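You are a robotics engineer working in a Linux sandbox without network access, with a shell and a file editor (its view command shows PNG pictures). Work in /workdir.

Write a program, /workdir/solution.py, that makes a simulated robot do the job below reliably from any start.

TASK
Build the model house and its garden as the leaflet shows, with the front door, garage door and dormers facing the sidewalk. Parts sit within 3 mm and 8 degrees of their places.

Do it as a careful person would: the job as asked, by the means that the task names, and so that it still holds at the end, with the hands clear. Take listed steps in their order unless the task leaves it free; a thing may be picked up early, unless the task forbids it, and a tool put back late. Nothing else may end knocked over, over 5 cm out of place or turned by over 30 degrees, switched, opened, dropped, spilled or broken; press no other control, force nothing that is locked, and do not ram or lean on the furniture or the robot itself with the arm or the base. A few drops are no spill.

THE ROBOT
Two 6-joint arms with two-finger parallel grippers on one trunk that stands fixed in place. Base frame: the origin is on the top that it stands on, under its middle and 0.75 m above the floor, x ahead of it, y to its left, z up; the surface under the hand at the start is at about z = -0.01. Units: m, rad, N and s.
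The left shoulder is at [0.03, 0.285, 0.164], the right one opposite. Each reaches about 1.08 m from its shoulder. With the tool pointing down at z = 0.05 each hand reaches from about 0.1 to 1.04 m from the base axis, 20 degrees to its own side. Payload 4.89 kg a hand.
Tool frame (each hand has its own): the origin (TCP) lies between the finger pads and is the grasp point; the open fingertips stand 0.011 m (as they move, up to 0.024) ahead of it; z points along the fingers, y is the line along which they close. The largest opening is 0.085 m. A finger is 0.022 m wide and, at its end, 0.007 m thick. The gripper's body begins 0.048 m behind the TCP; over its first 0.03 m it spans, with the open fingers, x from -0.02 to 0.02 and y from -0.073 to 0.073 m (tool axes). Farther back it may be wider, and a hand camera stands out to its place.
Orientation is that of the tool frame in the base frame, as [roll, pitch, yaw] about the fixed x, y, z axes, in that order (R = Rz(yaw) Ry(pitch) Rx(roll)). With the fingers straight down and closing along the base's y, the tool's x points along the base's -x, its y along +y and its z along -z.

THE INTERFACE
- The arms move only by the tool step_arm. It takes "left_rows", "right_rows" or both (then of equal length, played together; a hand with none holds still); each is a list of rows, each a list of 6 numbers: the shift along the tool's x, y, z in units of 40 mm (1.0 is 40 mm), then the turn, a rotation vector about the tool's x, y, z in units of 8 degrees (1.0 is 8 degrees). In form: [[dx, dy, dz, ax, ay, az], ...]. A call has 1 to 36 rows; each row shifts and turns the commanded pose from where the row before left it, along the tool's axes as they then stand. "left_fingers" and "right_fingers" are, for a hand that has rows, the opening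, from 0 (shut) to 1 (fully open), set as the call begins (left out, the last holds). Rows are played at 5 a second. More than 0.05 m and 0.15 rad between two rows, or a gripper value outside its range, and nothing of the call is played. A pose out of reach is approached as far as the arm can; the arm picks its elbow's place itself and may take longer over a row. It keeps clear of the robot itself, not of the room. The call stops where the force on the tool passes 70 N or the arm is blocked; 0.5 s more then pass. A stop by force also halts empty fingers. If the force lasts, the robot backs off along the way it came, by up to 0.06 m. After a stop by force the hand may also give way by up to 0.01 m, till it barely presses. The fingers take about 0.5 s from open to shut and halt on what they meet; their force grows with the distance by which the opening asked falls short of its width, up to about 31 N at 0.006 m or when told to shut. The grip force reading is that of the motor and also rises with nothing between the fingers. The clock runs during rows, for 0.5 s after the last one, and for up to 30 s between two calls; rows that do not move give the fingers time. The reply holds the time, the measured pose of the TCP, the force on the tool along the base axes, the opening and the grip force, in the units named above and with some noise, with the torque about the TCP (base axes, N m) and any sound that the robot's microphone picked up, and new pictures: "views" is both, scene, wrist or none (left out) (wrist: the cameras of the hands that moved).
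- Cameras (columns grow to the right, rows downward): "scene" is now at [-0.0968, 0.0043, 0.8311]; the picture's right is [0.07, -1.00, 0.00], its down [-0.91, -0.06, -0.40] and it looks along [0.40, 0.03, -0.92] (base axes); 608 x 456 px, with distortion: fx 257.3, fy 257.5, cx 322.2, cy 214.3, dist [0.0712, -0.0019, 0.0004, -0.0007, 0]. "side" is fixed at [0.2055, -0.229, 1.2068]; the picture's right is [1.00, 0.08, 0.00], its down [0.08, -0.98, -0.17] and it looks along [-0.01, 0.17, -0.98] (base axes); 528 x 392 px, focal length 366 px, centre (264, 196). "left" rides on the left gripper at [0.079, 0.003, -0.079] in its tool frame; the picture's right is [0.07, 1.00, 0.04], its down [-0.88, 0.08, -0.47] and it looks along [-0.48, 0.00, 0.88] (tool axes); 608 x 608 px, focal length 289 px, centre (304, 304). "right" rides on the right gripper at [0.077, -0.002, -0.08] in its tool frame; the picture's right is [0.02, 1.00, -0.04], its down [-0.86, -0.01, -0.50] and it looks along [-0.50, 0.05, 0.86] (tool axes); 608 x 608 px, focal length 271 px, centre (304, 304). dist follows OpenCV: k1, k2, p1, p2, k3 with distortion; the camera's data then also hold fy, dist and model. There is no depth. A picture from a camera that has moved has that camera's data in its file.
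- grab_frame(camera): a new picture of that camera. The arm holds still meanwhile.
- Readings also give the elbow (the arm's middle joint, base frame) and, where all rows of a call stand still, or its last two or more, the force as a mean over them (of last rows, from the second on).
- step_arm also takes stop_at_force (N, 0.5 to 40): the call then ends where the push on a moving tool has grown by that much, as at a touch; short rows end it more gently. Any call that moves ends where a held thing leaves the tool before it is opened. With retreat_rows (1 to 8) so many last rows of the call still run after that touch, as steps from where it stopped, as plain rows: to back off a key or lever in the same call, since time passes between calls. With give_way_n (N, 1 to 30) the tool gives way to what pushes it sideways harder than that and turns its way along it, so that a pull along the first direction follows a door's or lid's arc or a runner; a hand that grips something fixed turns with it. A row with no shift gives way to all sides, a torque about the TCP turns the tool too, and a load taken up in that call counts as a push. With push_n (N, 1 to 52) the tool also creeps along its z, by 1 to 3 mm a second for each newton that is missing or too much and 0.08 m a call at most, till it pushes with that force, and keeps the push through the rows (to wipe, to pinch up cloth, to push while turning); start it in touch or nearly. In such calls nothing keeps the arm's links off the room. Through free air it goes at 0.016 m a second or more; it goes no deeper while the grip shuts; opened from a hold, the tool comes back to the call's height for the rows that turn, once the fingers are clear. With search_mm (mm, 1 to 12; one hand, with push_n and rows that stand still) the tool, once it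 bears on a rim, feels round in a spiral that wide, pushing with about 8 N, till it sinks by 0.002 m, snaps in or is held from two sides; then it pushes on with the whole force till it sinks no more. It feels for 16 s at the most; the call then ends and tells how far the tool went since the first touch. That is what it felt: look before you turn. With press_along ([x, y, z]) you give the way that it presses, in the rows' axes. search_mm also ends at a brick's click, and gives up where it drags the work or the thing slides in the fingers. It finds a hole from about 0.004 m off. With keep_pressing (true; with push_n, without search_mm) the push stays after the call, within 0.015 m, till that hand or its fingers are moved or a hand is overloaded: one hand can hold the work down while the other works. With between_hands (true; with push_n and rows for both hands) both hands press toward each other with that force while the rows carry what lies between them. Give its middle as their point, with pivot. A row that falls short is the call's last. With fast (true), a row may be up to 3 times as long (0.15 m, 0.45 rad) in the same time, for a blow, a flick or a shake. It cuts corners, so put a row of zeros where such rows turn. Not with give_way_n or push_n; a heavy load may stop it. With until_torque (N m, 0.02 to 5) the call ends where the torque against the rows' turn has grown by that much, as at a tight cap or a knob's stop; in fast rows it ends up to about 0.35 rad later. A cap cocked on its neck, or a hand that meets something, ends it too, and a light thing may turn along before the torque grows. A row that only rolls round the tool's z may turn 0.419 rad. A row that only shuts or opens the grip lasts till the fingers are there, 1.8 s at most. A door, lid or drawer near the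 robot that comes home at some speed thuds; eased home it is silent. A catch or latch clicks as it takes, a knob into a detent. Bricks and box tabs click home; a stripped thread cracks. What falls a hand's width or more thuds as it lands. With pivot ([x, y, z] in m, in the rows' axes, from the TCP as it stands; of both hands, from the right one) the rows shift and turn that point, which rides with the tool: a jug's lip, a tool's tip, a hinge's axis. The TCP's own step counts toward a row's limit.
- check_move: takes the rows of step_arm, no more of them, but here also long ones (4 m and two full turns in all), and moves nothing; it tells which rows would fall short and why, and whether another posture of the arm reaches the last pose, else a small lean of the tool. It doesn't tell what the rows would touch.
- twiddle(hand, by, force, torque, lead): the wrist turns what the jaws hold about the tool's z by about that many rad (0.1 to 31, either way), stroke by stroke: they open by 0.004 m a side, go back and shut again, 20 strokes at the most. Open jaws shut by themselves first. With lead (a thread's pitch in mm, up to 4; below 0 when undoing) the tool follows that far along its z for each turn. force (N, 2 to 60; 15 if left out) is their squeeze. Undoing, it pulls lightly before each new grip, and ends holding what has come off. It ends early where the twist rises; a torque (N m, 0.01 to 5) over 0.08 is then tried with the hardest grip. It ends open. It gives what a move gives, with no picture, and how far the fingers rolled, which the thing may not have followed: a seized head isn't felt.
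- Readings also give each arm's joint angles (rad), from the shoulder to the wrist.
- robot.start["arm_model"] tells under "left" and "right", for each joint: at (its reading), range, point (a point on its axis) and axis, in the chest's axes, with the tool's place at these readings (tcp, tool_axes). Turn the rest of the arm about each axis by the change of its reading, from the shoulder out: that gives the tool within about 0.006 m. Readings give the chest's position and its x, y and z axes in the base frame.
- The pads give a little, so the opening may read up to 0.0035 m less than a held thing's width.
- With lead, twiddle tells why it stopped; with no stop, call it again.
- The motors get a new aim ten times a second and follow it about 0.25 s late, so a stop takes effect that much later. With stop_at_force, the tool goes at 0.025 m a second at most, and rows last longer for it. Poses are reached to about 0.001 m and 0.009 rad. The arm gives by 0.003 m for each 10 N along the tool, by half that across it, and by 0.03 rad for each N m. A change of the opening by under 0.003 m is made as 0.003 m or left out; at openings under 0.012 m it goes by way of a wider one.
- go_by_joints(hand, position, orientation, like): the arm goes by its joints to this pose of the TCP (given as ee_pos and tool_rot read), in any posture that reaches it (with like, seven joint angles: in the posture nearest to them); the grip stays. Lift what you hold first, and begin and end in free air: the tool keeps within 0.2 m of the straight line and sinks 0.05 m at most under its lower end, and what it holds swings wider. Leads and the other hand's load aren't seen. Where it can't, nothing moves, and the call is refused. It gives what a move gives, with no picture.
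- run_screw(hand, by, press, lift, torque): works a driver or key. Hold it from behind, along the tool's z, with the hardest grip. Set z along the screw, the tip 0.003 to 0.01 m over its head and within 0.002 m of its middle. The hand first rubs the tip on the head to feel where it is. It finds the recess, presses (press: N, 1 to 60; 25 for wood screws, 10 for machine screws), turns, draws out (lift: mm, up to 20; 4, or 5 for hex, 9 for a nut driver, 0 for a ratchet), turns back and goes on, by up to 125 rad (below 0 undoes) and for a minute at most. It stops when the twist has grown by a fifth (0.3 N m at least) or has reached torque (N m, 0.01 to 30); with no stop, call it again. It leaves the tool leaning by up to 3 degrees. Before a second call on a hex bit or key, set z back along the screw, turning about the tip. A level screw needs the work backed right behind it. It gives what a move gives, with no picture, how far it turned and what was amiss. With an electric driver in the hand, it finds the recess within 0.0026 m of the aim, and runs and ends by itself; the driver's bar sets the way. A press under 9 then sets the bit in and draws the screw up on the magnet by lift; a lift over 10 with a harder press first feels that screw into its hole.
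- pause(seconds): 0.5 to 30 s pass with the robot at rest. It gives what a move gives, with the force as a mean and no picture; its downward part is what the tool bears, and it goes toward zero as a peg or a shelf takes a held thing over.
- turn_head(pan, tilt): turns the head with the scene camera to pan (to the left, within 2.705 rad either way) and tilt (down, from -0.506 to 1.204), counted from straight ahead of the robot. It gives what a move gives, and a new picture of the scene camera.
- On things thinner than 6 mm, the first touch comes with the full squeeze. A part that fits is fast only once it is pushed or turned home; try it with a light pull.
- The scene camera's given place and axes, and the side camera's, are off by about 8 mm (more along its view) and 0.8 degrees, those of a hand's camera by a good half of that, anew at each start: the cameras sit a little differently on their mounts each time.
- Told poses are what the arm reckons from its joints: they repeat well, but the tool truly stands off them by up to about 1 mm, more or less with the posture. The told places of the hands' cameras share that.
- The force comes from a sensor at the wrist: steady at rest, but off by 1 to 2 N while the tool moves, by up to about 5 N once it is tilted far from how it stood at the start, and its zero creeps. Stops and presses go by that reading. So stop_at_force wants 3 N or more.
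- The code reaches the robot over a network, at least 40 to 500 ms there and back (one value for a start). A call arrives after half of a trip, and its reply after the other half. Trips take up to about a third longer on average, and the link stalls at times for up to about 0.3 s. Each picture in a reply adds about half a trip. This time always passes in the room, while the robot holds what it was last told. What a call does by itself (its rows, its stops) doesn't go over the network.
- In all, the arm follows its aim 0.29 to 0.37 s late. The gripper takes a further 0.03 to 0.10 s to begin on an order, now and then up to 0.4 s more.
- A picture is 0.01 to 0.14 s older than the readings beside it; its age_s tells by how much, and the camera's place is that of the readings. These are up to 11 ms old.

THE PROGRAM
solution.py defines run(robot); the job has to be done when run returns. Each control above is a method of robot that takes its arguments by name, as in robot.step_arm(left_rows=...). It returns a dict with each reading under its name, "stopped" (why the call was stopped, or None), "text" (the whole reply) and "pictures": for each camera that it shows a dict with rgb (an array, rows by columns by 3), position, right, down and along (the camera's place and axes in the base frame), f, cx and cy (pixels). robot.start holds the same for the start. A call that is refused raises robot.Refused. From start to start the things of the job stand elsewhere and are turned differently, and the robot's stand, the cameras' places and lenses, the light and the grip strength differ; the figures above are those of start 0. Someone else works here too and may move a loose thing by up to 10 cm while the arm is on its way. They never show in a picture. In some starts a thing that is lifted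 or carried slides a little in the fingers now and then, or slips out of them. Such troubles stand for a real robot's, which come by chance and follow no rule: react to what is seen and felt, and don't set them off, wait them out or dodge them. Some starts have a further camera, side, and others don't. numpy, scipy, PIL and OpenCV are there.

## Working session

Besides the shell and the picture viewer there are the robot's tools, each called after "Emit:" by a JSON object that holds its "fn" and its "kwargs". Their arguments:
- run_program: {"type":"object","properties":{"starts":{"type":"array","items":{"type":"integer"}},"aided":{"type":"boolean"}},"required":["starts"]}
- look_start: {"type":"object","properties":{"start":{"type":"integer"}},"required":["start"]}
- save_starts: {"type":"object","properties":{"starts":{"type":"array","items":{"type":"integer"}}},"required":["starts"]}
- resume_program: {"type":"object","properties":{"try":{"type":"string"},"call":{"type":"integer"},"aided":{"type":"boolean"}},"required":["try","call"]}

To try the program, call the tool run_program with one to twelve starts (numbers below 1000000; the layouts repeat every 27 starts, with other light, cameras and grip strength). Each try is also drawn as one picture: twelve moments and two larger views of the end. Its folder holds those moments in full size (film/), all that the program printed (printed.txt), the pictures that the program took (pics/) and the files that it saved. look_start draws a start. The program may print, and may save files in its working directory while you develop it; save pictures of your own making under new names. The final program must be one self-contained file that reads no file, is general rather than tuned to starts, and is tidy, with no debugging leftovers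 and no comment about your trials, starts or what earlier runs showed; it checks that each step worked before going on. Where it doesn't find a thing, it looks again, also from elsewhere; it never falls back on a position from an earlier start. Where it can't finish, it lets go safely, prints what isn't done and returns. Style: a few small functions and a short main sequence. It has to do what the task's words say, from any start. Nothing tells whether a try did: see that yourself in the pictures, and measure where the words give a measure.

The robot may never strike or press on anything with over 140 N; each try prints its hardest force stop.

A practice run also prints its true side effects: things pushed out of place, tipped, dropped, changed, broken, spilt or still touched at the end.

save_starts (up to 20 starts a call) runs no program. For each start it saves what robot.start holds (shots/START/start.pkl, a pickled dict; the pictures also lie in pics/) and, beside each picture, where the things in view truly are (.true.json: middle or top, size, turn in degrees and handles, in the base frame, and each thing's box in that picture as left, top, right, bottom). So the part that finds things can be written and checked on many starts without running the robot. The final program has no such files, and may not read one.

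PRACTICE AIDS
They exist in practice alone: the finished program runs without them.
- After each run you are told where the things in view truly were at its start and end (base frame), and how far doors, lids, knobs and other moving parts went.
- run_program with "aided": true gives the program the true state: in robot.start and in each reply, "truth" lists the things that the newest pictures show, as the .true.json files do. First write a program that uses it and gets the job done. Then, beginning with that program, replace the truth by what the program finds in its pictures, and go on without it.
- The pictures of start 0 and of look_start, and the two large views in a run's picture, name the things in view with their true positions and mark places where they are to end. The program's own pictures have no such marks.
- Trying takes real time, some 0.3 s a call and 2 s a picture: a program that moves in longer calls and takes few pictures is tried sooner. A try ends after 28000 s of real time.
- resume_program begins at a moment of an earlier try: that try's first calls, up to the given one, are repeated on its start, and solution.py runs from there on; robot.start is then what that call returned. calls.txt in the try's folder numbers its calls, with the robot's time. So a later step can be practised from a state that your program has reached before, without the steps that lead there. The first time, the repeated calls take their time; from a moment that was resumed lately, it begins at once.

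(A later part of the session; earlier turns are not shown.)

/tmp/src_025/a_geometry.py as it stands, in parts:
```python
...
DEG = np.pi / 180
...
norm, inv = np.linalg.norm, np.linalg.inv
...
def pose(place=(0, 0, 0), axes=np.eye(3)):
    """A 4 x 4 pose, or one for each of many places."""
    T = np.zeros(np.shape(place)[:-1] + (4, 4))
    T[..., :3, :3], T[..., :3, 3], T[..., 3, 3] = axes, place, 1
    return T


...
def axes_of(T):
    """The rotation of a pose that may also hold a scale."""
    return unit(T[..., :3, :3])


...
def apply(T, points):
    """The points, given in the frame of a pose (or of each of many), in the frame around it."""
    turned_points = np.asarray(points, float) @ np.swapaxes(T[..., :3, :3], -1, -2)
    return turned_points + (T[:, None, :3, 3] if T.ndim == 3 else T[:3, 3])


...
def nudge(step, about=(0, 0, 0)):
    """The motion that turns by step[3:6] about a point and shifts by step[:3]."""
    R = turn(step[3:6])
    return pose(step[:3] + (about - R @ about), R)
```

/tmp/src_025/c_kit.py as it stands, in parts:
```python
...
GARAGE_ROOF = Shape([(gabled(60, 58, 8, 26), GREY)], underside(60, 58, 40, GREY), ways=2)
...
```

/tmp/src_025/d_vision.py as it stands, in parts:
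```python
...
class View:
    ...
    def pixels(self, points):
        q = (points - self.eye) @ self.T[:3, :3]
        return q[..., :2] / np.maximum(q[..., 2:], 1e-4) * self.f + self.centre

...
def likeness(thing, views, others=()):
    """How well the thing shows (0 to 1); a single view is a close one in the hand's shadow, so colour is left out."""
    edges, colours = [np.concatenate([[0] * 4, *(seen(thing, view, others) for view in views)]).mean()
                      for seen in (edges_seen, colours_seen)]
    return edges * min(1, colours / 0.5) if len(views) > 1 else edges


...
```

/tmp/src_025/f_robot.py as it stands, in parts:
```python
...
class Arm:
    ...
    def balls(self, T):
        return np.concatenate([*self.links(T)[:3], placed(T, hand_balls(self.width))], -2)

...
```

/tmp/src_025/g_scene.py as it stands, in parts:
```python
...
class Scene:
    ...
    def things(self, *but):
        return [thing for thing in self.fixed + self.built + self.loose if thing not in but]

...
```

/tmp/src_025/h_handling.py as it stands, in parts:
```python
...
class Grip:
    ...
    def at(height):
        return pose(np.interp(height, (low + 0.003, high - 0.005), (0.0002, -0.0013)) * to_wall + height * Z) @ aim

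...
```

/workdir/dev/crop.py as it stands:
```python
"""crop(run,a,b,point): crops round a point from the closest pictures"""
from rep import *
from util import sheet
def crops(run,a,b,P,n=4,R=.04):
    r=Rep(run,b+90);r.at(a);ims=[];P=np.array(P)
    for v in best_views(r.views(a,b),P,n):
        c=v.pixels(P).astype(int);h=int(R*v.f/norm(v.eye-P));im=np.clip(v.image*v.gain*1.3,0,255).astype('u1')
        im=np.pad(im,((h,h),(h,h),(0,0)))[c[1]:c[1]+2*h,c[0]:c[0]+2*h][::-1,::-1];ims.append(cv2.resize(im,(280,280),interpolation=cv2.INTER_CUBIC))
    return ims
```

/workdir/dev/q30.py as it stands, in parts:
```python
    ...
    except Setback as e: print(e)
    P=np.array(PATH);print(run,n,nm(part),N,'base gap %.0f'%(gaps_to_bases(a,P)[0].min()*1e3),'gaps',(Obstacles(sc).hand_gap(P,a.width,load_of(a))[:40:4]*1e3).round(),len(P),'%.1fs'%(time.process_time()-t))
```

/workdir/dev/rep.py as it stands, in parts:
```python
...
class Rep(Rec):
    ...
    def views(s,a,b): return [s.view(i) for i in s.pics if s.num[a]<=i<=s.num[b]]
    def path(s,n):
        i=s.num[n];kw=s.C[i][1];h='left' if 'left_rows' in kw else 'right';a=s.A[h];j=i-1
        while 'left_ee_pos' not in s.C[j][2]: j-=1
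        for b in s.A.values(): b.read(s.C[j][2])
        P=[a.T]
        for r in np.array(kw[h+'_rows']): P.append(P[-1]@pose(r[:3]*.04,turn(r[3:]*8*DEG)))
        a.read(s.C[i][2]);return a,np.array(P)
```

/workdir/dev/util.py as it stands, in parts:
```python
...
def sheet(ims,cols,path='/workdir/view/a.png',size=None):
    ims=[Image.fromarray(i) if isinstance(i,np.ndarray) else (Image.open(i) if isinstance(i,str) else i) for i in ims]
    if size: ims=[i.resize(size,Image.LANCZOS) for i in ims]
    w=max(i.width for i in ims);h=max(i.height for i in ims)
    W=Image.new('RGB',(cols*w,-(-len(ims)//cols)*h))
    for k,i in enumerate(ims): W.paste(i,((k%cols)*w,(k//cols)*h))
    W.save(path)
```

```bash
cd /workdir/dev; (dmesg 2>/dev/null | tail -3); cat /sys/fs/cgroup/memory.events 2>/dev/null; tail -2 ../runs/025_start233/log.txt | cut -c1-200; cat ../runs/025_start233/printed.txt | tail -3; grep -n "found\|seated\|SETBACK\|SHIFT\|STRUCK\|DRAG\|=====" ../runs/025_start226/log.txt | sed -n '19,70p' | cut -c1-150
```

```text
[20]   #101 left 1 t 287.3 [-0.0133, -0.2856, 0.2091] F [1.0, 0.9, -0.9] w 0.0853  
[20]   #102 grab_frame {'camera': 'left'}
133:[120] ===== porch deck
160:[124] ===== ground floor
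201:[133] ===== garage
236:[141] ===== garage roof
264:[145] ===== left column
290:[147] ===== right column
318:[151] ===== porch roof
346:[155] ===== upper floor
371:[158] ===== main roof
405:[164] STRUCK PORCH_ROOF
407:[164] STRUCK COLUMN
409:[164] STRUCK COLUMN
410:[164] SETBACK a part isn't in its place
430:[169] STRUCK DECK
453:[208] found COLUMN 0.5938719248092552 inf [319.3253  20.9712  40.7925] [0.0823 0.2616 0.9617]
609:[370] found PORCH_ROOF 0.6055200354247915 inf [326.008    0.3633  57.0284] [-0.0272 -0.4426  0.8963]
610:[370] ===== porch deck
611:[370] SETBACK the porch deck wasn't found
633:[375] STRUCK PORCH_ROOF
636:[407] found PORCH_ROOF 0.822744166397434 inf [327.2613   0.784   54.2891] [ 0.0006 -0.7433  0.669 ]
758:[494] found DECK 0.6142749306445922 inf [327.794    1.8402  16.261 ] [-0.0186  0.3326  0.9429]
759:[494] ===== porch deck
760:[519] SHIFT PORCH_ROOF 30 0 0 left 5.3793005789607085
789:[524] STRUCK PORCH_ROOF
790:[532] found COLUMN 0.8243186768239513 inf [326.0529 -17.1495  30.2953] [ 0.0321 -0.0677  0.9972]
791:[532] found PORCH_ROOF 0.6446145607519963 inf [333.9666 282.104    2.6848] [0. 0. 1.]
792:[532] ===== porch deck
793:[533] SHIFT COLUMN 0 0 0 left 0.21547302396748438
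797:[533] SETBACK a part is no longer where it was
816:[537] STRUCK COLUMN
819:[538] STRUCK COLUMN
821:[538] STRUCK MAIN_ROOF
823:[539] STRUCK UPPER_FLOOR
826:[539] STRUCK GROUND_FLOOR
827:[611] seated COLUMN 0.8148870530397486 inf [328.0328  20.0786  30.3781] [0. 0. 1.]
828:[611] seated COLUMN 0.7826444006073057 inf [328.3574 -17.6384  30.3781] [0. 0. 1.]
829:[611] found MAIN_ROOF 0.8428962578581437 271.86531673208503 [376.7933 -13.1055 104.6361] [ 0.0001 -0.2018  0.9794]
873:[666] seated GROUND_FLOOR 0.6450065522308845 127.1904044023567 [371.4993 -13.2967  33.3062] [0. 0. 1.]
952:[717] ===== porch deck
953:[717] SHIFT DECK 0 0 0 left 0.4817818230416596
965:[718] SETBACK a part has swung in the fingers
987:[721] STRUCK DECK
988:[737] found DECK 0.6704196918915486 inf [489.7848 283.6633  -0.7892] [0. 0. 1.]
1025:[742] STRUCK COLUMN
1109:[784] STRUCK COLUMN
1115:[844] ===== porch deck
1116:[844] SHIFT MAIN_ROOF 0 0 0 right 0.3483113458048039
1149:[849] STRUCK MAIN_ROOF
1201:[917] found MAIN_ROOF 0.8623645445618758 404.18540574808776 [ 15.0254 199.4254  10.2664] [-0.0025 -0.0031  1.    ]
1213:[918] found COLUMN 0.6315385911294455 inf [ 41.4474 160.3346  -4.4189] [-0.1136  0.9915 -0.0634]
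1297:[934] STRUCK GROUND_FLOOR
1326:[1030] found COLUMN 0.5124017357908348 inf [489.5256 264.7456  30.3781] [0. 0. 1.]
```

```bash
cd /workdir/dev; grep -n "found\|seated\|SETBACK\|SHIFT\|STRUCK\|DRAG\|=====" ../runs/025_start227/log.txt | sed -n '19,60p' | cut -c1-150
```

```text
168:[179] ===== porch deck
193:[181] ===== ground floor
225:[188] ===== garage
230:[190] SETBACK a part is no longer where it was
245:[193] STRUCK GARAGE
246:[202] found GARAGE 0.9135597772979985 205.50815072813236 [380.9473 433.5043  19.4125] [0. 0. 1.]
247:[202] ===== garage
258:[204] SETBACK a part slipped out of the fingers
283:[218] found GARAGE 0.8753802182621624 324.16488518947824 [412.7923 375.868   18.9594] [-0.004   0.0121  0.9999]
284:[218] ===== garage
319:[222] ===== garage roof
344:[226] ===== left column
372:[229] ===== right column
400:[233] ===== porch roof
428:[237] ===== upper floor
456:[242] ===== main roof
468:[245] SETBACK a part slipped out of the fingers
479:[256] found MAIN_ROOF 0.8642319139613572 270.65112018184675 [588.2645 326.401   17.6077] [-0.0006 -0.0002  1.    ]
480:[256] ===== main roof
511:[260] ===== chimney
536:[262] ===== left dormer
568:[269] ===== right dormer
605:[276] STRUCK GARAGE_ROOF
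607:[276] SETBACK a part isn't in its place
637:[283] STRUCK GARAGE
638:[326] found GARAGE_ROOF 0.8448362468352437 inf [370.9911 -97.1782  69.3932] [-0.0069 -0.1929  0.9812]
755:[426] ===== garage
756:[426] SETBACK the garage wasn't found
867:[518] ===== garage
868:[518] SETBACK the garage wasn't found
982:[620] ===== garage
983:[620] SETBACK the garage wasn't found
1113:[737] ===== garage
1114:[737] SETBACK the garage wasn't found
1243:[837] ===== garage
1244:[837] SETBACK the garage wasn't found
1360:[931] ===== garage
1361:[931] SETBACK the garage wasn't found
1493:[1035] ===== garage
1494:[1035] SETBACK the garage wasn't found
1615:[1131] ===== garage
1616:[1131] SETBACK the garage wasn't found
```

```bash
cd /workdir/dev; sed -n '318,412p' ../runs/025_start226/log.txt | grep -v grab_frame | cut -c1-175
```

```text
[151] ===== porch roof
[153]   #230 right 36 t 689.6 [0.0545, -0.9025, 0.3455] F [-0.2, 0.0, 0.1] w 0.0168  
[153]   #231 right 12 t 693.8 [-0.3063, -0.7308, 0.3516] F [0.1, -0.4, 0.6] w 0.0168  
[153]   #232 left 36 t 703.7 [0.6044, 0.5071, 0.3497] F [-0.3, 0.1, 0.1] w 0.0419  
[153]   #233 left 35 t 711.6 [0.2928, -0.299, 0.0484] F [0.2, -0.5, 0.1] w 0.0419  
[154] hover 0.6078946906071795 [ 0.3817 -0.2458  0.    ]
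[154]   #235 left 11 t 715.2 [0.2931, -0.2995, 0.0244] F [-0.1, 0.3, -0.2] w 0.0419  
[154]   #236 left 5 t 717.5 [0.293, -0.2996, 0.0245] F [-0.4, 0.0, -0.3] w 0.0297  
[154] gripped 0.620424261593376 [ 0.4516 -0.1969 -0.0581] 29.7 29.8
[154]   #238 left 4 t 719.7 [0.2928, -0.2991, 0.0387] F [-0.1, -0.3, -1.3] w 0.0297  
[154]   #239 left 21 t 725.3 [0.3284, 0.0015, 0.0968] F [-0.1, 0.2, -0.3] w 0.0297  
[154] hold SAME 0.7640039220868271 0.7640039220868271 [-0.0343 -0.018   0.0001] [-0.      0.     -0.0002]
[154]   #241 left 15 t 729.6 [0.3294, 0.0016, 0.0866] F [-0.3, 0.5, -0.6] w 0.0297  
[155] hold SAME 0.7814225282473731 0.7814225282473731 [-0.0289 -0.0111  0.0001] [-0.      0.     -0.0075]
[155] TOUCH porch roof 0 left 10.01 drop [0.] off [0.2813 0.6424 9.9338] seat [-0.2319  0.1742  0.1922] x [-1.      0.0039 -0.002 ] aside [0. 0. 0.] left
[155]   #243 left 9 t 733.0 [0.3282, 0.0013, 0.084] F [-0.2, 0.0, -0.6] w 0.0297  
[155]   #244 left 12 t 736.1 [0.3294, 0.0017, 0.077] F [0.2, -0.1, 0.9] w 0.0297 stopped in row 12 (left hand): the force on the tool changed by as much as was asked; the comm
[155] hold SAME 0.7274389026480872 0.7274389026480872 [-0.0123 -0.0132  0.    ] [-0.      0.     -0.0212]
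[155] TOUCH porch roof 1 left 0.05 drop [0.] off [0.2617 0.4503 0.0521] seat [-0.3039  0.1483 -0.1303] x [-1.      0.0042 -0.0019] aside [0. 0. 0.] left
[155]   #246 left 5 t 738.6 [0.3294, 0.0017, 0.077] F [-0.2, -0.2, -0.2] w 0.036  
[155]   #247 left 5 t 740.8 [0.3294, 0.0021, 0.1063] F [-0.2, 0.1, -0.7] w 0.036  
[155] released PORCH_ROOF True 0.8343458593033378 [-0.102   0.5651  0.0984] [-0.0206  0.0023 -0.0613]
[155] ===== upper floor
[157]   #249 left 16 t 750.0 [0.423, 0.2388, 0.0592] F [0.0, 0.2, 0.0] w 0.066  
[157] hover 0.7569849866968985 [-0.4052 -0.3393  0.    ]
[157]   #251 left 13 t 754.3 [0.4232, 0.2385, 0.0283] F [0.4, 0.0, -0.1] w 0.066  
[157]   #252 left 5 t 756.6 [0.423, 0.2385, 0.0283] F [0.2, 0.1, -0.3] w 0.0535  
[157] gripped 0.7566176494278894 [ 0.7123 -0.1173  0.0747] 53.5 53.6
[157]   #254 left 4 t 759.7 [0.423, 0.2384, 0.0483] F [0.3, 0.3, -2.1] w 0.0535  
[157]   #255 left 15 t 763.9 [0.3714, -0.0133, 0.1213] F [0.3, 0.5, -1.7] w 0.0535  
[158] hold SAME 0.8353135058241815 0.8353135058241815 [0.0082 0.0361 0.0001] [-0.0001 -0.0002  0.089 ]
[158]   #257 left 19 t 769.2 [0.3715, -0.0131, 0.0978] F [0.0, -0.4, -1.1] w 0.0535  
[158] hold SAME 0.8455292530996855 0.8455292530996855 [ 0.004  -0.0512  0.0003] [ 0.     -0.0002 -0.0336]
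[158] TOUCH upper floor 0 left 11.75 drop [0.] off [ 0.1824 -0.5468 11.6642] seat [-0.2121 -0.2262  0.1289] x [-1.     -0.0026  0.0007] aside [0. 0. 0.] left
[158]   #259 left 9 t 772.4 [0.3725, -0.0131, 0.0935] F [0.1, 0.1, -1.8] w 0.0535  
[158]   #260 left 13 t 775.8 [0.3717, -0.013, 0.0861] F [-0.1, 0.6, 1.4] w 0.0535 stopped in row 13 (left hand): the force on the tool changed by as much as was asked; the com
[158] hold SAME 0.8545356562146694 0.8545356562146694 [ 0.0115 -0.0142 -0.    ] [0.0002 0.0001 0.0402]
[158] TOUCH upper floor 1 left -0.19 drop [0.] off [ 0.0804 -0.5    -0.1916] seat [-0.1724  0.1192  0.3167] x [-1.     -0.0005 -0.0039] aside [0. 0. 0.] left
[158]   #262 left 5 t 778.3 [0.3716, -0.013, 0.0861] F [0.4, 0.0, -0.3] w 0.0601  
[158]   #263 left 5 t 780.4 [0.3711, -0.0128, 0.1208] F [0.0, 0.1, -0.6] w 0.0604  
[158] released UPPER_FLOOR True 0.8991507711235248 [-0.0928 -0.8075  0.4907] [ 0.0395 -0.0093 -0.0078]
[158] ===== main roof
[161]   #265 left 36 t 792.6 [0.4268, 0.405, 0.1356] F [0.3, -0.4, -0.5] w 0.0713  
[161]   #266 left 16 t 796.7 [0.3746, 0.4868, 0.0354] F [0.0, 0.3, 0.2] w 0.0713  
[161] hover 0.8409687776454712 [-0.4763 -0.4364  0.    ]
[161]   #268 left 11 t 800.2 [0.3722, 0.4863, 0.0146] F [0.2, 0.0, 0.5] w 0.0713  
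[161]   #269 left 5 t 802.5 [0.3723, 0.4864, 0.0147] F [-0.1, 0.0, 0.5] w 0.0587  
[161] gripped 0.7936667030196899 [-0.1187 -0.054   0.049 ] 58.7 58.6
[161]   #271 left 4 t 804.8 [0.3725, 0.4866, 0.0349] F [0.0, 0.5, -1.8] w 0.0587  
[161]   #272 left 36 t 813.6 [0.4289, 0.0916, 0.1346] F [0.3, 0.3, -1.5] w 0.0587  
[161]   #273 left 13 t 817.1 [0.3723, -0.0127, 0.1296] F [0.3, 0.4, -1.2] w 0.0587  
[162] hold SAME 0.8202283527871904 0.8202283527871904 [-0.0653  0.0203  0.0002] [-0.     -0.0006  0.0754]
[162]   #275 left 16 t 822.8 [0.3725, -0.0127, 0.1153] F [0.4, 0.2, -1.3] w 0.0587  
[162] hold SAME 0.7492979072479213 0.7492979072479213 [-0.0363  0.0052  0.0003] [-0.0004  0.     -0.0433]
[162] TOUCH main roof 0 left 11.04 drop [0.] off [ 0.7198  0.6628 10.9628] seat [-0.3384 -0.0001  0.2078] x [-1.     -0.0032 -0.0093] aside [0. 0. 0.] left
[162]   #277 left 9 t 826.0 [0.3715, -0.0117, 0.1119] F [0.4, 0.4, -1.3] w 0.0587  
[162]   #278 left 13 t 829.4 [0.3713, -0.0116, 0.1043] F [0.5, 0.0, 0.2] w 0.0587 stopped in row 13 (left hand): the force on the tool changed by as much as was asked; the com
[162] hold SAME 0.7761772993221561 0.7761772993221561 [-0.0403  0.007   0.0001] [-0.      0.0001 -0.0173]
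[162] TOUCH main roof 1 left -0.11 drop [0.] off [-0.1233 -0.5423 -0.1105] seat [-0.3014 -0.0108  0.1567] x [-1.     -0.0027 -0.0021] aside [0. 0. 0.] left
[162]   #280 left 5 t 832.4 [0.3713, -0.0116, 0.1042] F [0.6, 0.0, 0.2] w 0.0653  
[162]   #281 left 5 t 834.7 [0.3713, -0.0118, 0.1287] F [-0.1, 0.2, -0.9] w 0.0653  
[163]   #282 left 10 t 838.8 [0.3639, -0.0614, 0.2569] F [-0.1, 0.5, -0.5] w 0.0851  
[163]   #284 left 8 t 842.1 [0.377, 0.0098, 0.2635] F [0.0, -0.4, -0.8] w 0.0851  
[163]   #286 left 7 t 845.2 [0.3829, 0.0575, 0.2469] F [0.4, -1.1, -0.8] w 0.0851  
[164] again CYPRESS False 0.8282377800727186 [-0.2046  0.4139  0.    ] [ 0.      0.     -0.4946]
[164] again MAIN_ROOF True 0.7937568984795964 [-0.6882 -0.6315  0.    ] [0.     0.     0.2208]
[164] again PORCH_ROOF True 0.5270495264244464 [ 0.0133 -3.3424  1.9335] [-3.6857 14.6998  0.785 ]
[164] STRUCK PORCH_ROOF
[164] again COLUMN True 0.23409551523687294 [-0.7208  3.3883  0.    ] [0.     0.     2.3438]
[164] STRUCK COLUMN
[164] again COLUMN True 0.08820969813147451 [-0.8354 -1.9174 -0.    ] [0.     0.     1.0061]
[164] STRUCK COLUMN
[164] SETBACK a part isn't in its place
[166]   #288 left 7 t 855.5 [0.3844, 0.1288, 0.1528] F [0.1, -0.6, -0.5] w 0.0851  
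```

```bash
cd /workdir/dev; python3 - <<'E'
from crop import *
def series(run,ns,P,R=.06):
    r=Rep(run,max(ns)+90);r.at(min(ns));ims=[];P=np.array(P)
    for n in ns:
        v=r.views(n,n+1)[0];c=v.pixels(P).astype(int);h=int(R*v.f/norm(v.eye-P));im=np.clip(v.image*v.gain*1.3,0,255).astype('u1');c=np.clip(c,0,607)
        im=np.pad(im,((h,h),(h,h),(0,0)))[c[1]:c[1]+2*h,c[0]:c[0]+2*h][::-1,::-1];im=cv2.resize(im,(280,280),interpolation=cv2.INTER_CUBIC);cv2.putText(im,str(n),(5,20),0,.7,(255,255,0),2);ims.append(im)
    return ims
sheet(series('025_start226',[248,256,261,264,274,279,283,287],(.33,0,.05)),4)
E
```

```text
(no output)
```

View /workdir/view/a.png

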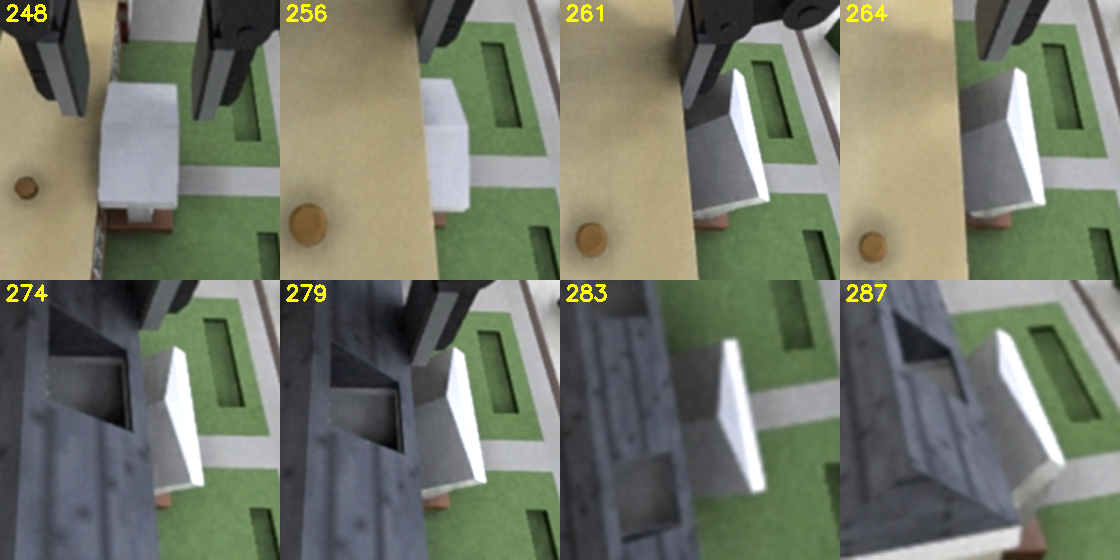

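```bash
cd /workdir/dev; cat >> crop.py <<'E'
def series(run,ns,P,R=.06):
    r=Rep(run,max(ns)+90);r.at(min(ns));ims=[];P=np.array(P)
    for n in ns:
        v=r.views(n,n+3)[0];c=v.pixels(P).astype(int);h=int(R*v.f/norm(v.eye-P));im=np.clip(v.image*v.gain*1.3,0,255).astype('u1');c=np.clip(c,0,607)
        im=np.pad(im,((h,h),(h,h),(0,0)))[c[1]:c[1]+2*h,c[0]:c[0]+2*h][::-1,::-1];im=cv2.resize(im,(280,280),interpolation=cv2.INTER_CUBIC);cv2.putText(im,str(n),(5,20),0,.7,(255,255,0),2);ims.append(im)
    return ims
E
sed -n '480,606p' ../runs/025_start227/log.txt | grep -v "grab_frame\|hold SAME\|hover\|gripped" | cut -c1-150 | awk 'NR>5 && NR<24 || /again|released|=====|TOUCH/'; python3 - <<'E'
from crop import *
sheet(series('025_start226',[256,258],(.33,0,.05))+series('025_start227',[345,362,372,378,390,420],(.37,-.097,.06)),4)
E
```

```text
[256] ===== main roof
[257]   #360 left 20 t 1025.9 [0.3757, 0.0071, 0.1367] F [-1.3, 0.2, -1.0] w 0.0585  
[258]   #362 left 16 t 1030.8 [0.3751, 0.0082, 0.1225] F [-1.4, 0.3, -0.9] w 0.0585  
[258] TOUCH main roof 0 left 10.26 drop [0.] off [-0.3755  0.0866 10.1704] seat [-0.0693 -0.2081  0.5957] x [ 1.      0.0005 -0.0063] aside [0. 0. 0.]
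[258]   #364 left 9 t 1034.1 [0.3752, 0.0085, 0.1207] F [-0.2, 0.7, -1.2] w 0.0585  
[258]   #365 left 14 t 1037.5 [0.3752, 0.0074, 0.1117] F [-0.9, 1.2, -0.3] w 0.0585 stopped in row 13 (left hand): the force on the tool changed by as
[258] TOUCH main roof 1 left -0.32 drop [0.] off [ 0.4884  0.2791 -0.3209] seat [-0.2534 -0.2644  0.6028] x [ 1.     -0.0008 -0.0029] aside [0. 0. 0.]
[258]   #367 left 5 t 1040.2 [0.3752, 0.0065, 0.1119] F [-0.8, 0.3, -1.0] w 0.0651  
[258]   #368 left 5 t 1042.2 [0.3751, 0.0065, 0.1369] F [-0.7, 0.8, -0.8] w 0.0651  
[259]   #369 left 10 t 1046.0 [0.3855, 0.065, 0.2522] F [-0.3, 0.8, -1.3] w 0.085  
[259]   #371 left 8 t 1049.3 [0.3765, -0.0044, 0.2648] F [-1.4, 0.8, -0.9] w 0.085  
[259]   #373 left 7 t 1052.3 [0.3702, -0.0498, 0.2528] F [-1.8, 2.2, -2.0] w 0.085  
[259] again MAIN_ROOF True 0.8694084577385117 [ 1.0514  0.2014 -0.    ] [0.     0.     0.0678]
[260] again PORCH_ROOF True 0.8506744367207578 [-0.098  -0.8586  0.    ] [ 0.      0.     -0.2639]
[260] ===== chimney
[260]   #375 left 27 t 1061.7 [0.0738, -0.1446, 0.0766] F [-0.7, 0.3, 0.8] w 0.0281  
[261]   #377 left 11 t 1065.4 [0.0739, -0.144, 0.0517] F [-0.6, 0.9, -0.1] w 0.0281  
[261]   #378 left 5 t 1067.7 [0.0739, -0.144, 0.0517] F [-0.8, 1.4, -0.1] w 0.0156  
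[261]   #380 left 4 t 1070.1 [0.074, -0.1437, 0.0713] F [-0.9, 1.0, -1.0] w 0.0156  
[262] TOUCH chimney 0 left 22.84 drop [0.] off [-0.4484  0.053  22.6455] seat [0.5478 0.3983 0.3639] x [-0.0021 -0.9999  0.0151] aside [0. 0. 0.] left
[262] TOUCH chimney 1 left -0.67 drop [0.] off [-0.1086  0.619  -0.6685] seat [0.579  0.2156 0.3575] x [-0.011  -0.9999  0.0066] aside [0. 0. 0.] left
[262] released CHIMNEY True 0.8362401486438702 [ 0.6562 -0.6669  0.0172] [ 0.0062  0.0061 -0.3347]
[262] ===== left dormer
[267] TOUCH left dormer 0 left 32.65 drop [4.4621] off [-1.1545  0.186  32.3795] seat [ 0.5763 -0.1272  0.5855] x [ 0.0017 -0.9583 -0.2857] aside [0. 
[267] TOUCH left dormer 1 left 3.06 drop [4.4621] off [0.1574 0.2006 3.0312] seat [ 0.7547 -0.7193  0.8012] x [ 0.0021 -0.9556 -0.2947] aside [0. 0. 0
[268] again CHIMNEY True 0.8165756614837294 [-0.2595 -0.5549  0.    ] [ 0.      0.     -1.1563]
[268] again DORMER True 0.8804553625169087 [ 0.5048 -0.9895 -0.    ] [-0.     0.     1.104]
[269] again PORCH_ROOF True 0.7637979543233779 [ 0.0501 -0.5335  0.    ] [ 0.      0.     -0.0635]
[269] ===== right dormer
[274] TOUCH right dormer 0 left 33.65 drop [4.4621] off [-0.5226  0.2593 33.3641] seat [ 0.4835 -0.5554 -0.0893] x [ 0.0066 -0.9597 -0.281 ] aside [0.
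[274] TOUCH right dormer 1 left 3.61 drop [4.4621] off [ 0.282  -0.35    3.5829] seat [ 0.5122 -0.5777  0.0432] x [ 0.0117 -0.9569 -0.2902] aside [0. 
[276] again CHIMNEY True 0.7207758480745815 [-0.4599 -0.4195  0.    ] [0.     0.     0.8129]
[276] again DORMER True 0.6439228015181349 [ 0.5487 -1.0371 -0.    ] [0.     0.     2.0135]
[276] again DORMER True 0.6909605795912265 [ 0.4523 -0.6222 -0.    ] [-0.      0.      0.9568]
[276] again PORCH_ROOF True 0.6531083910846933 [ 0.1042 -0.5457  0.    ] [0.     0.     0.0218]
[276] again GARAGE_ROOF True 0.5505815565966766 [0.2035 1.729  3.7635] [-1.1369  2.8838 -0.4489]
[276] again GARAGE True 0.4407505887383424 [ 0.0127 -0.1019  0.    ] [0.     0.     0.0807]
```

View /workdir/view/a.png

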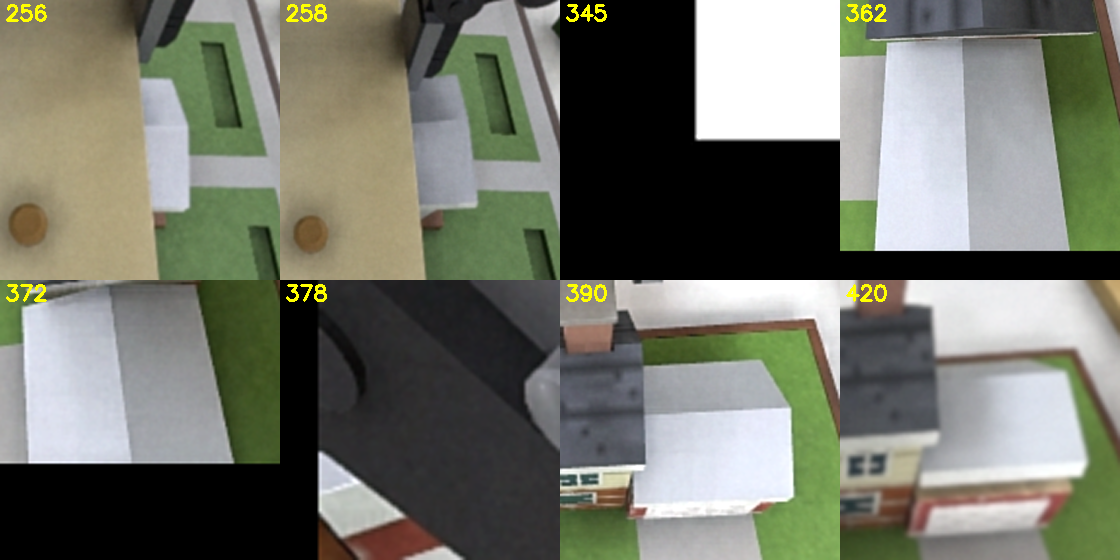

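```bash
cd /workdir/dev; sed -n '536,600p' ../runs/025_start227/log.txt | grep "   #" | grep -v grab_frame | cut -c1-100; python3 - <<'E'
from crop import *
r=Rep('025_start227',520);r.at(391);sc=r.scene;g=[t for t in sc.built if t.shape is GARAGE_ROOF][0]
tilt=replace(g,T=nudge(np.r_[0,0,0,-11*DEG*axes_of(sc.built[0].T)[:,0]],apply(sc.built[0].T,(81.5,57,34)))@g.T);tilt.T=pose(np.array([.371,-.0972,.0694])-tilt.middle)@tilt.T
K=KDTree(g.points)
for n in range(380,430):
    c=r.C[r.num[n]]
    if c[0]=='grab_frame':
        v=r.views(n,n)[0];print(n,'pic %.2f %.2f'%(likeness(g,[v],sc.things(g)),likeness(tilt,[v],sc.things(g))),end='; ')
    else:
        a,P=r.path(n);B=a.balls(P);print(n,'gap %.0f'%((K.query(B[...,:3])[0]-B[...,3]).min()*1e3),end='; ')
E
```

```text
[265]   #391 left 22 t 1106.4 [0.3331, -0.3265, 0.0663] F [-0.4, 0.1, -0.3] w 0.0335  
[265]   #393 left 12 t 1110.3 [0.3329, -0.3257, 0.0413] F [-0.5, 0.9, -0.5] w 0.0335  
[266]   #394 left 5 t 1112.6 [0.3328, -0.3257, 0.0414] F [-0.5, 0.8, -0.3] w 0.0218  
[266]   #396 left 4 t 1115.0 [0.3326, -0.3256, 0.0561] F [-0.5, 0.5, -0.9] w 0.0218  
[266]   #397 left 22 t 1121.2 [0.349, 0.0425, 0.1835] F [-0.9, 1.5, -1.2] w 0.0218  
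[266]   #399 left 17 t 1126.0 [0.3489, 0.0432, 0.1671] F [-0.7, 1.1, -0.6] w 0.0218  
[267]   #401 left 9 t 1130.0 [0.3478, 0.0422, 0.1649] F [-0.9, 0.9, -0.5] w 0.0218  
[267]   #402 left 35 t 1137.9 [0.3483, 0.0419, 0.1381] F [-0.6, 1.4, -0.7] w 0.0218  
[267]   #404 left 5 t 1141.0 [0.3482, 0.0419, 0.1381] F [-1.9, 1.3, -0.6] w 0.0281  
[267]   #405 left 5 t 1143.0 [0.3478, 0.0421, 0.1627] F [-0.7, 1.4, -1.5] w 0.0281  
[268]   #406 left 10 t 1146.8 [0.3502, 0.0399, 0.2651] F [0.0, 1.5, -1.0] w 0.085  
[268]   #408 left 7 t 1149.7 [0.3049, 0.046, 0.2529] F [0.5, 1.9, -1.9] w 0.085  
[268]   #410 left 10 t 1153.3 [0.3234, 0.0851, 0.2523] F [1.0, 0.7, -1.4] w 0.085  
[272]   #412 left 36 t 1166.7 [-0.1608, 0.839, 0.3514] F [-1.4, 0.4, 0.2] w 0.085  
[272]   #413 left 7 t 1169.9 [-0.3065, 0.7297, 0.3536] F [-1.2, 1.5, -0.2] w 0.085  
[272]   #414 right 36 t 1178.5 [0.3735, -0.4464, 0.1084] F [0.5, -1.0, 2.4] w 0.0328  
[272]   #415 right 4 t 1180.2 [0.3734, -0.4464, 0.0655] F [0.4, -0.6, 2.5] w 0.0328  
[273]   #417 right 12 t 1184.1 [0.3743, -0.4476, 0.0415] F [0.2, -1.6, 2.8] w 0.0328  
[273]   #418 right 5 t 1186.5 [0.3743, -0.4476, 0.0415] F [0.4, -1.3, 2.9] w 0.0218  
[273]   #420 right 4 t 1188.9 [0.374, -0.4474, 0.0562] F [0.1, -1.0, 1.3] w 0.0218  
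[273]   #421 right 25 t 1195.5 [0.3479, -0.0245, 0.1976] F [0.2, -1.1, 1.4] w 0.0218  
[273]   #423 right 20 t 1200.9 [0.346, -0.0244, 0.1676] F [0.2, -1.9, 1.9] w 0.0218  
[274]   #425 right 9 t 1204.5 [0.3452, -0.0254, 0.1638] F [-0.5, -1.3, 1.4] w 0.0218  
[274]   #426 right 34 t 1212.2 [0.3454, -0.0252, 0.138] F [1.0, -1.5, 1.5] w 0.0218  
[274]   #428 right 5 t 1215.2 [0.3454, -0.0252, 0.138] F [0.5, -1.4, 1.9] w 0.0281  
[274]   #429 right 6 t 1217.9 [0.3452, -0.0255, 0.1778] F [-0.5, -1.2, 1.2] w 0.0281  
[275]   #430 right 9 t 1221.5 [0.3455, -0.0263, 0.2681] F [0.1, -1.4, 1.4] w 0.085  
[275]   #432 right 7 t 1224.6 [0.2991, -0.0336, 0.2554] F [0.9, -1.9, 2.6] w 0.085  
[275]   #434 right 10 t 1228.4 [0.3226, -0.0732, 0.2545] F [0.5, -1.9, 3.0] w 0.085  
380 gap 221; 381 gap 91; 382 pic 0.64 0.19; 383 gap 81; 384 pic 0.74 0.14; 385 gap 78; 386 gap 55; 387 pic 0.72 0.15; 388 gap 58; 389 gap 58; 390 pic 0.64 0.18; 391 gap 83; 392 pic 0.00 0.00; 393 gap 133; 394 gap 133; 395 pic 0.00 0.00; 396 gap 133; 397 gap 58; 398 pic 0.74 0.18; 399 gap 115; 400 pic 0.74 0.22; 401 gap 113; 402 gap 100; 403 pic 0.72 0.18; 404 gap 97; 405 gap 97; 406 gap 98; 407 pic 0.35 0.91; 408 gap 184; 409 pic 0.24 0.84; 410 gap 186; 411 pic 0.32 0.75; 412 gap 217; 413 gap 498; 414 gap 206; 415 gap 206; 416 pic 0.00 0.06; 417 gap 206; 418 gap 206; 419 pic 0.00 0.00; 420 gap 206; 421 gap 102; 422 pic 0.28 0.85; 423 gap 73; 424 pic 0.27 0.84; 425 gap 71; 426 gap 47; 427 pic 0.19 0.78; 428 gap 46; 429 gap 46; 
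```

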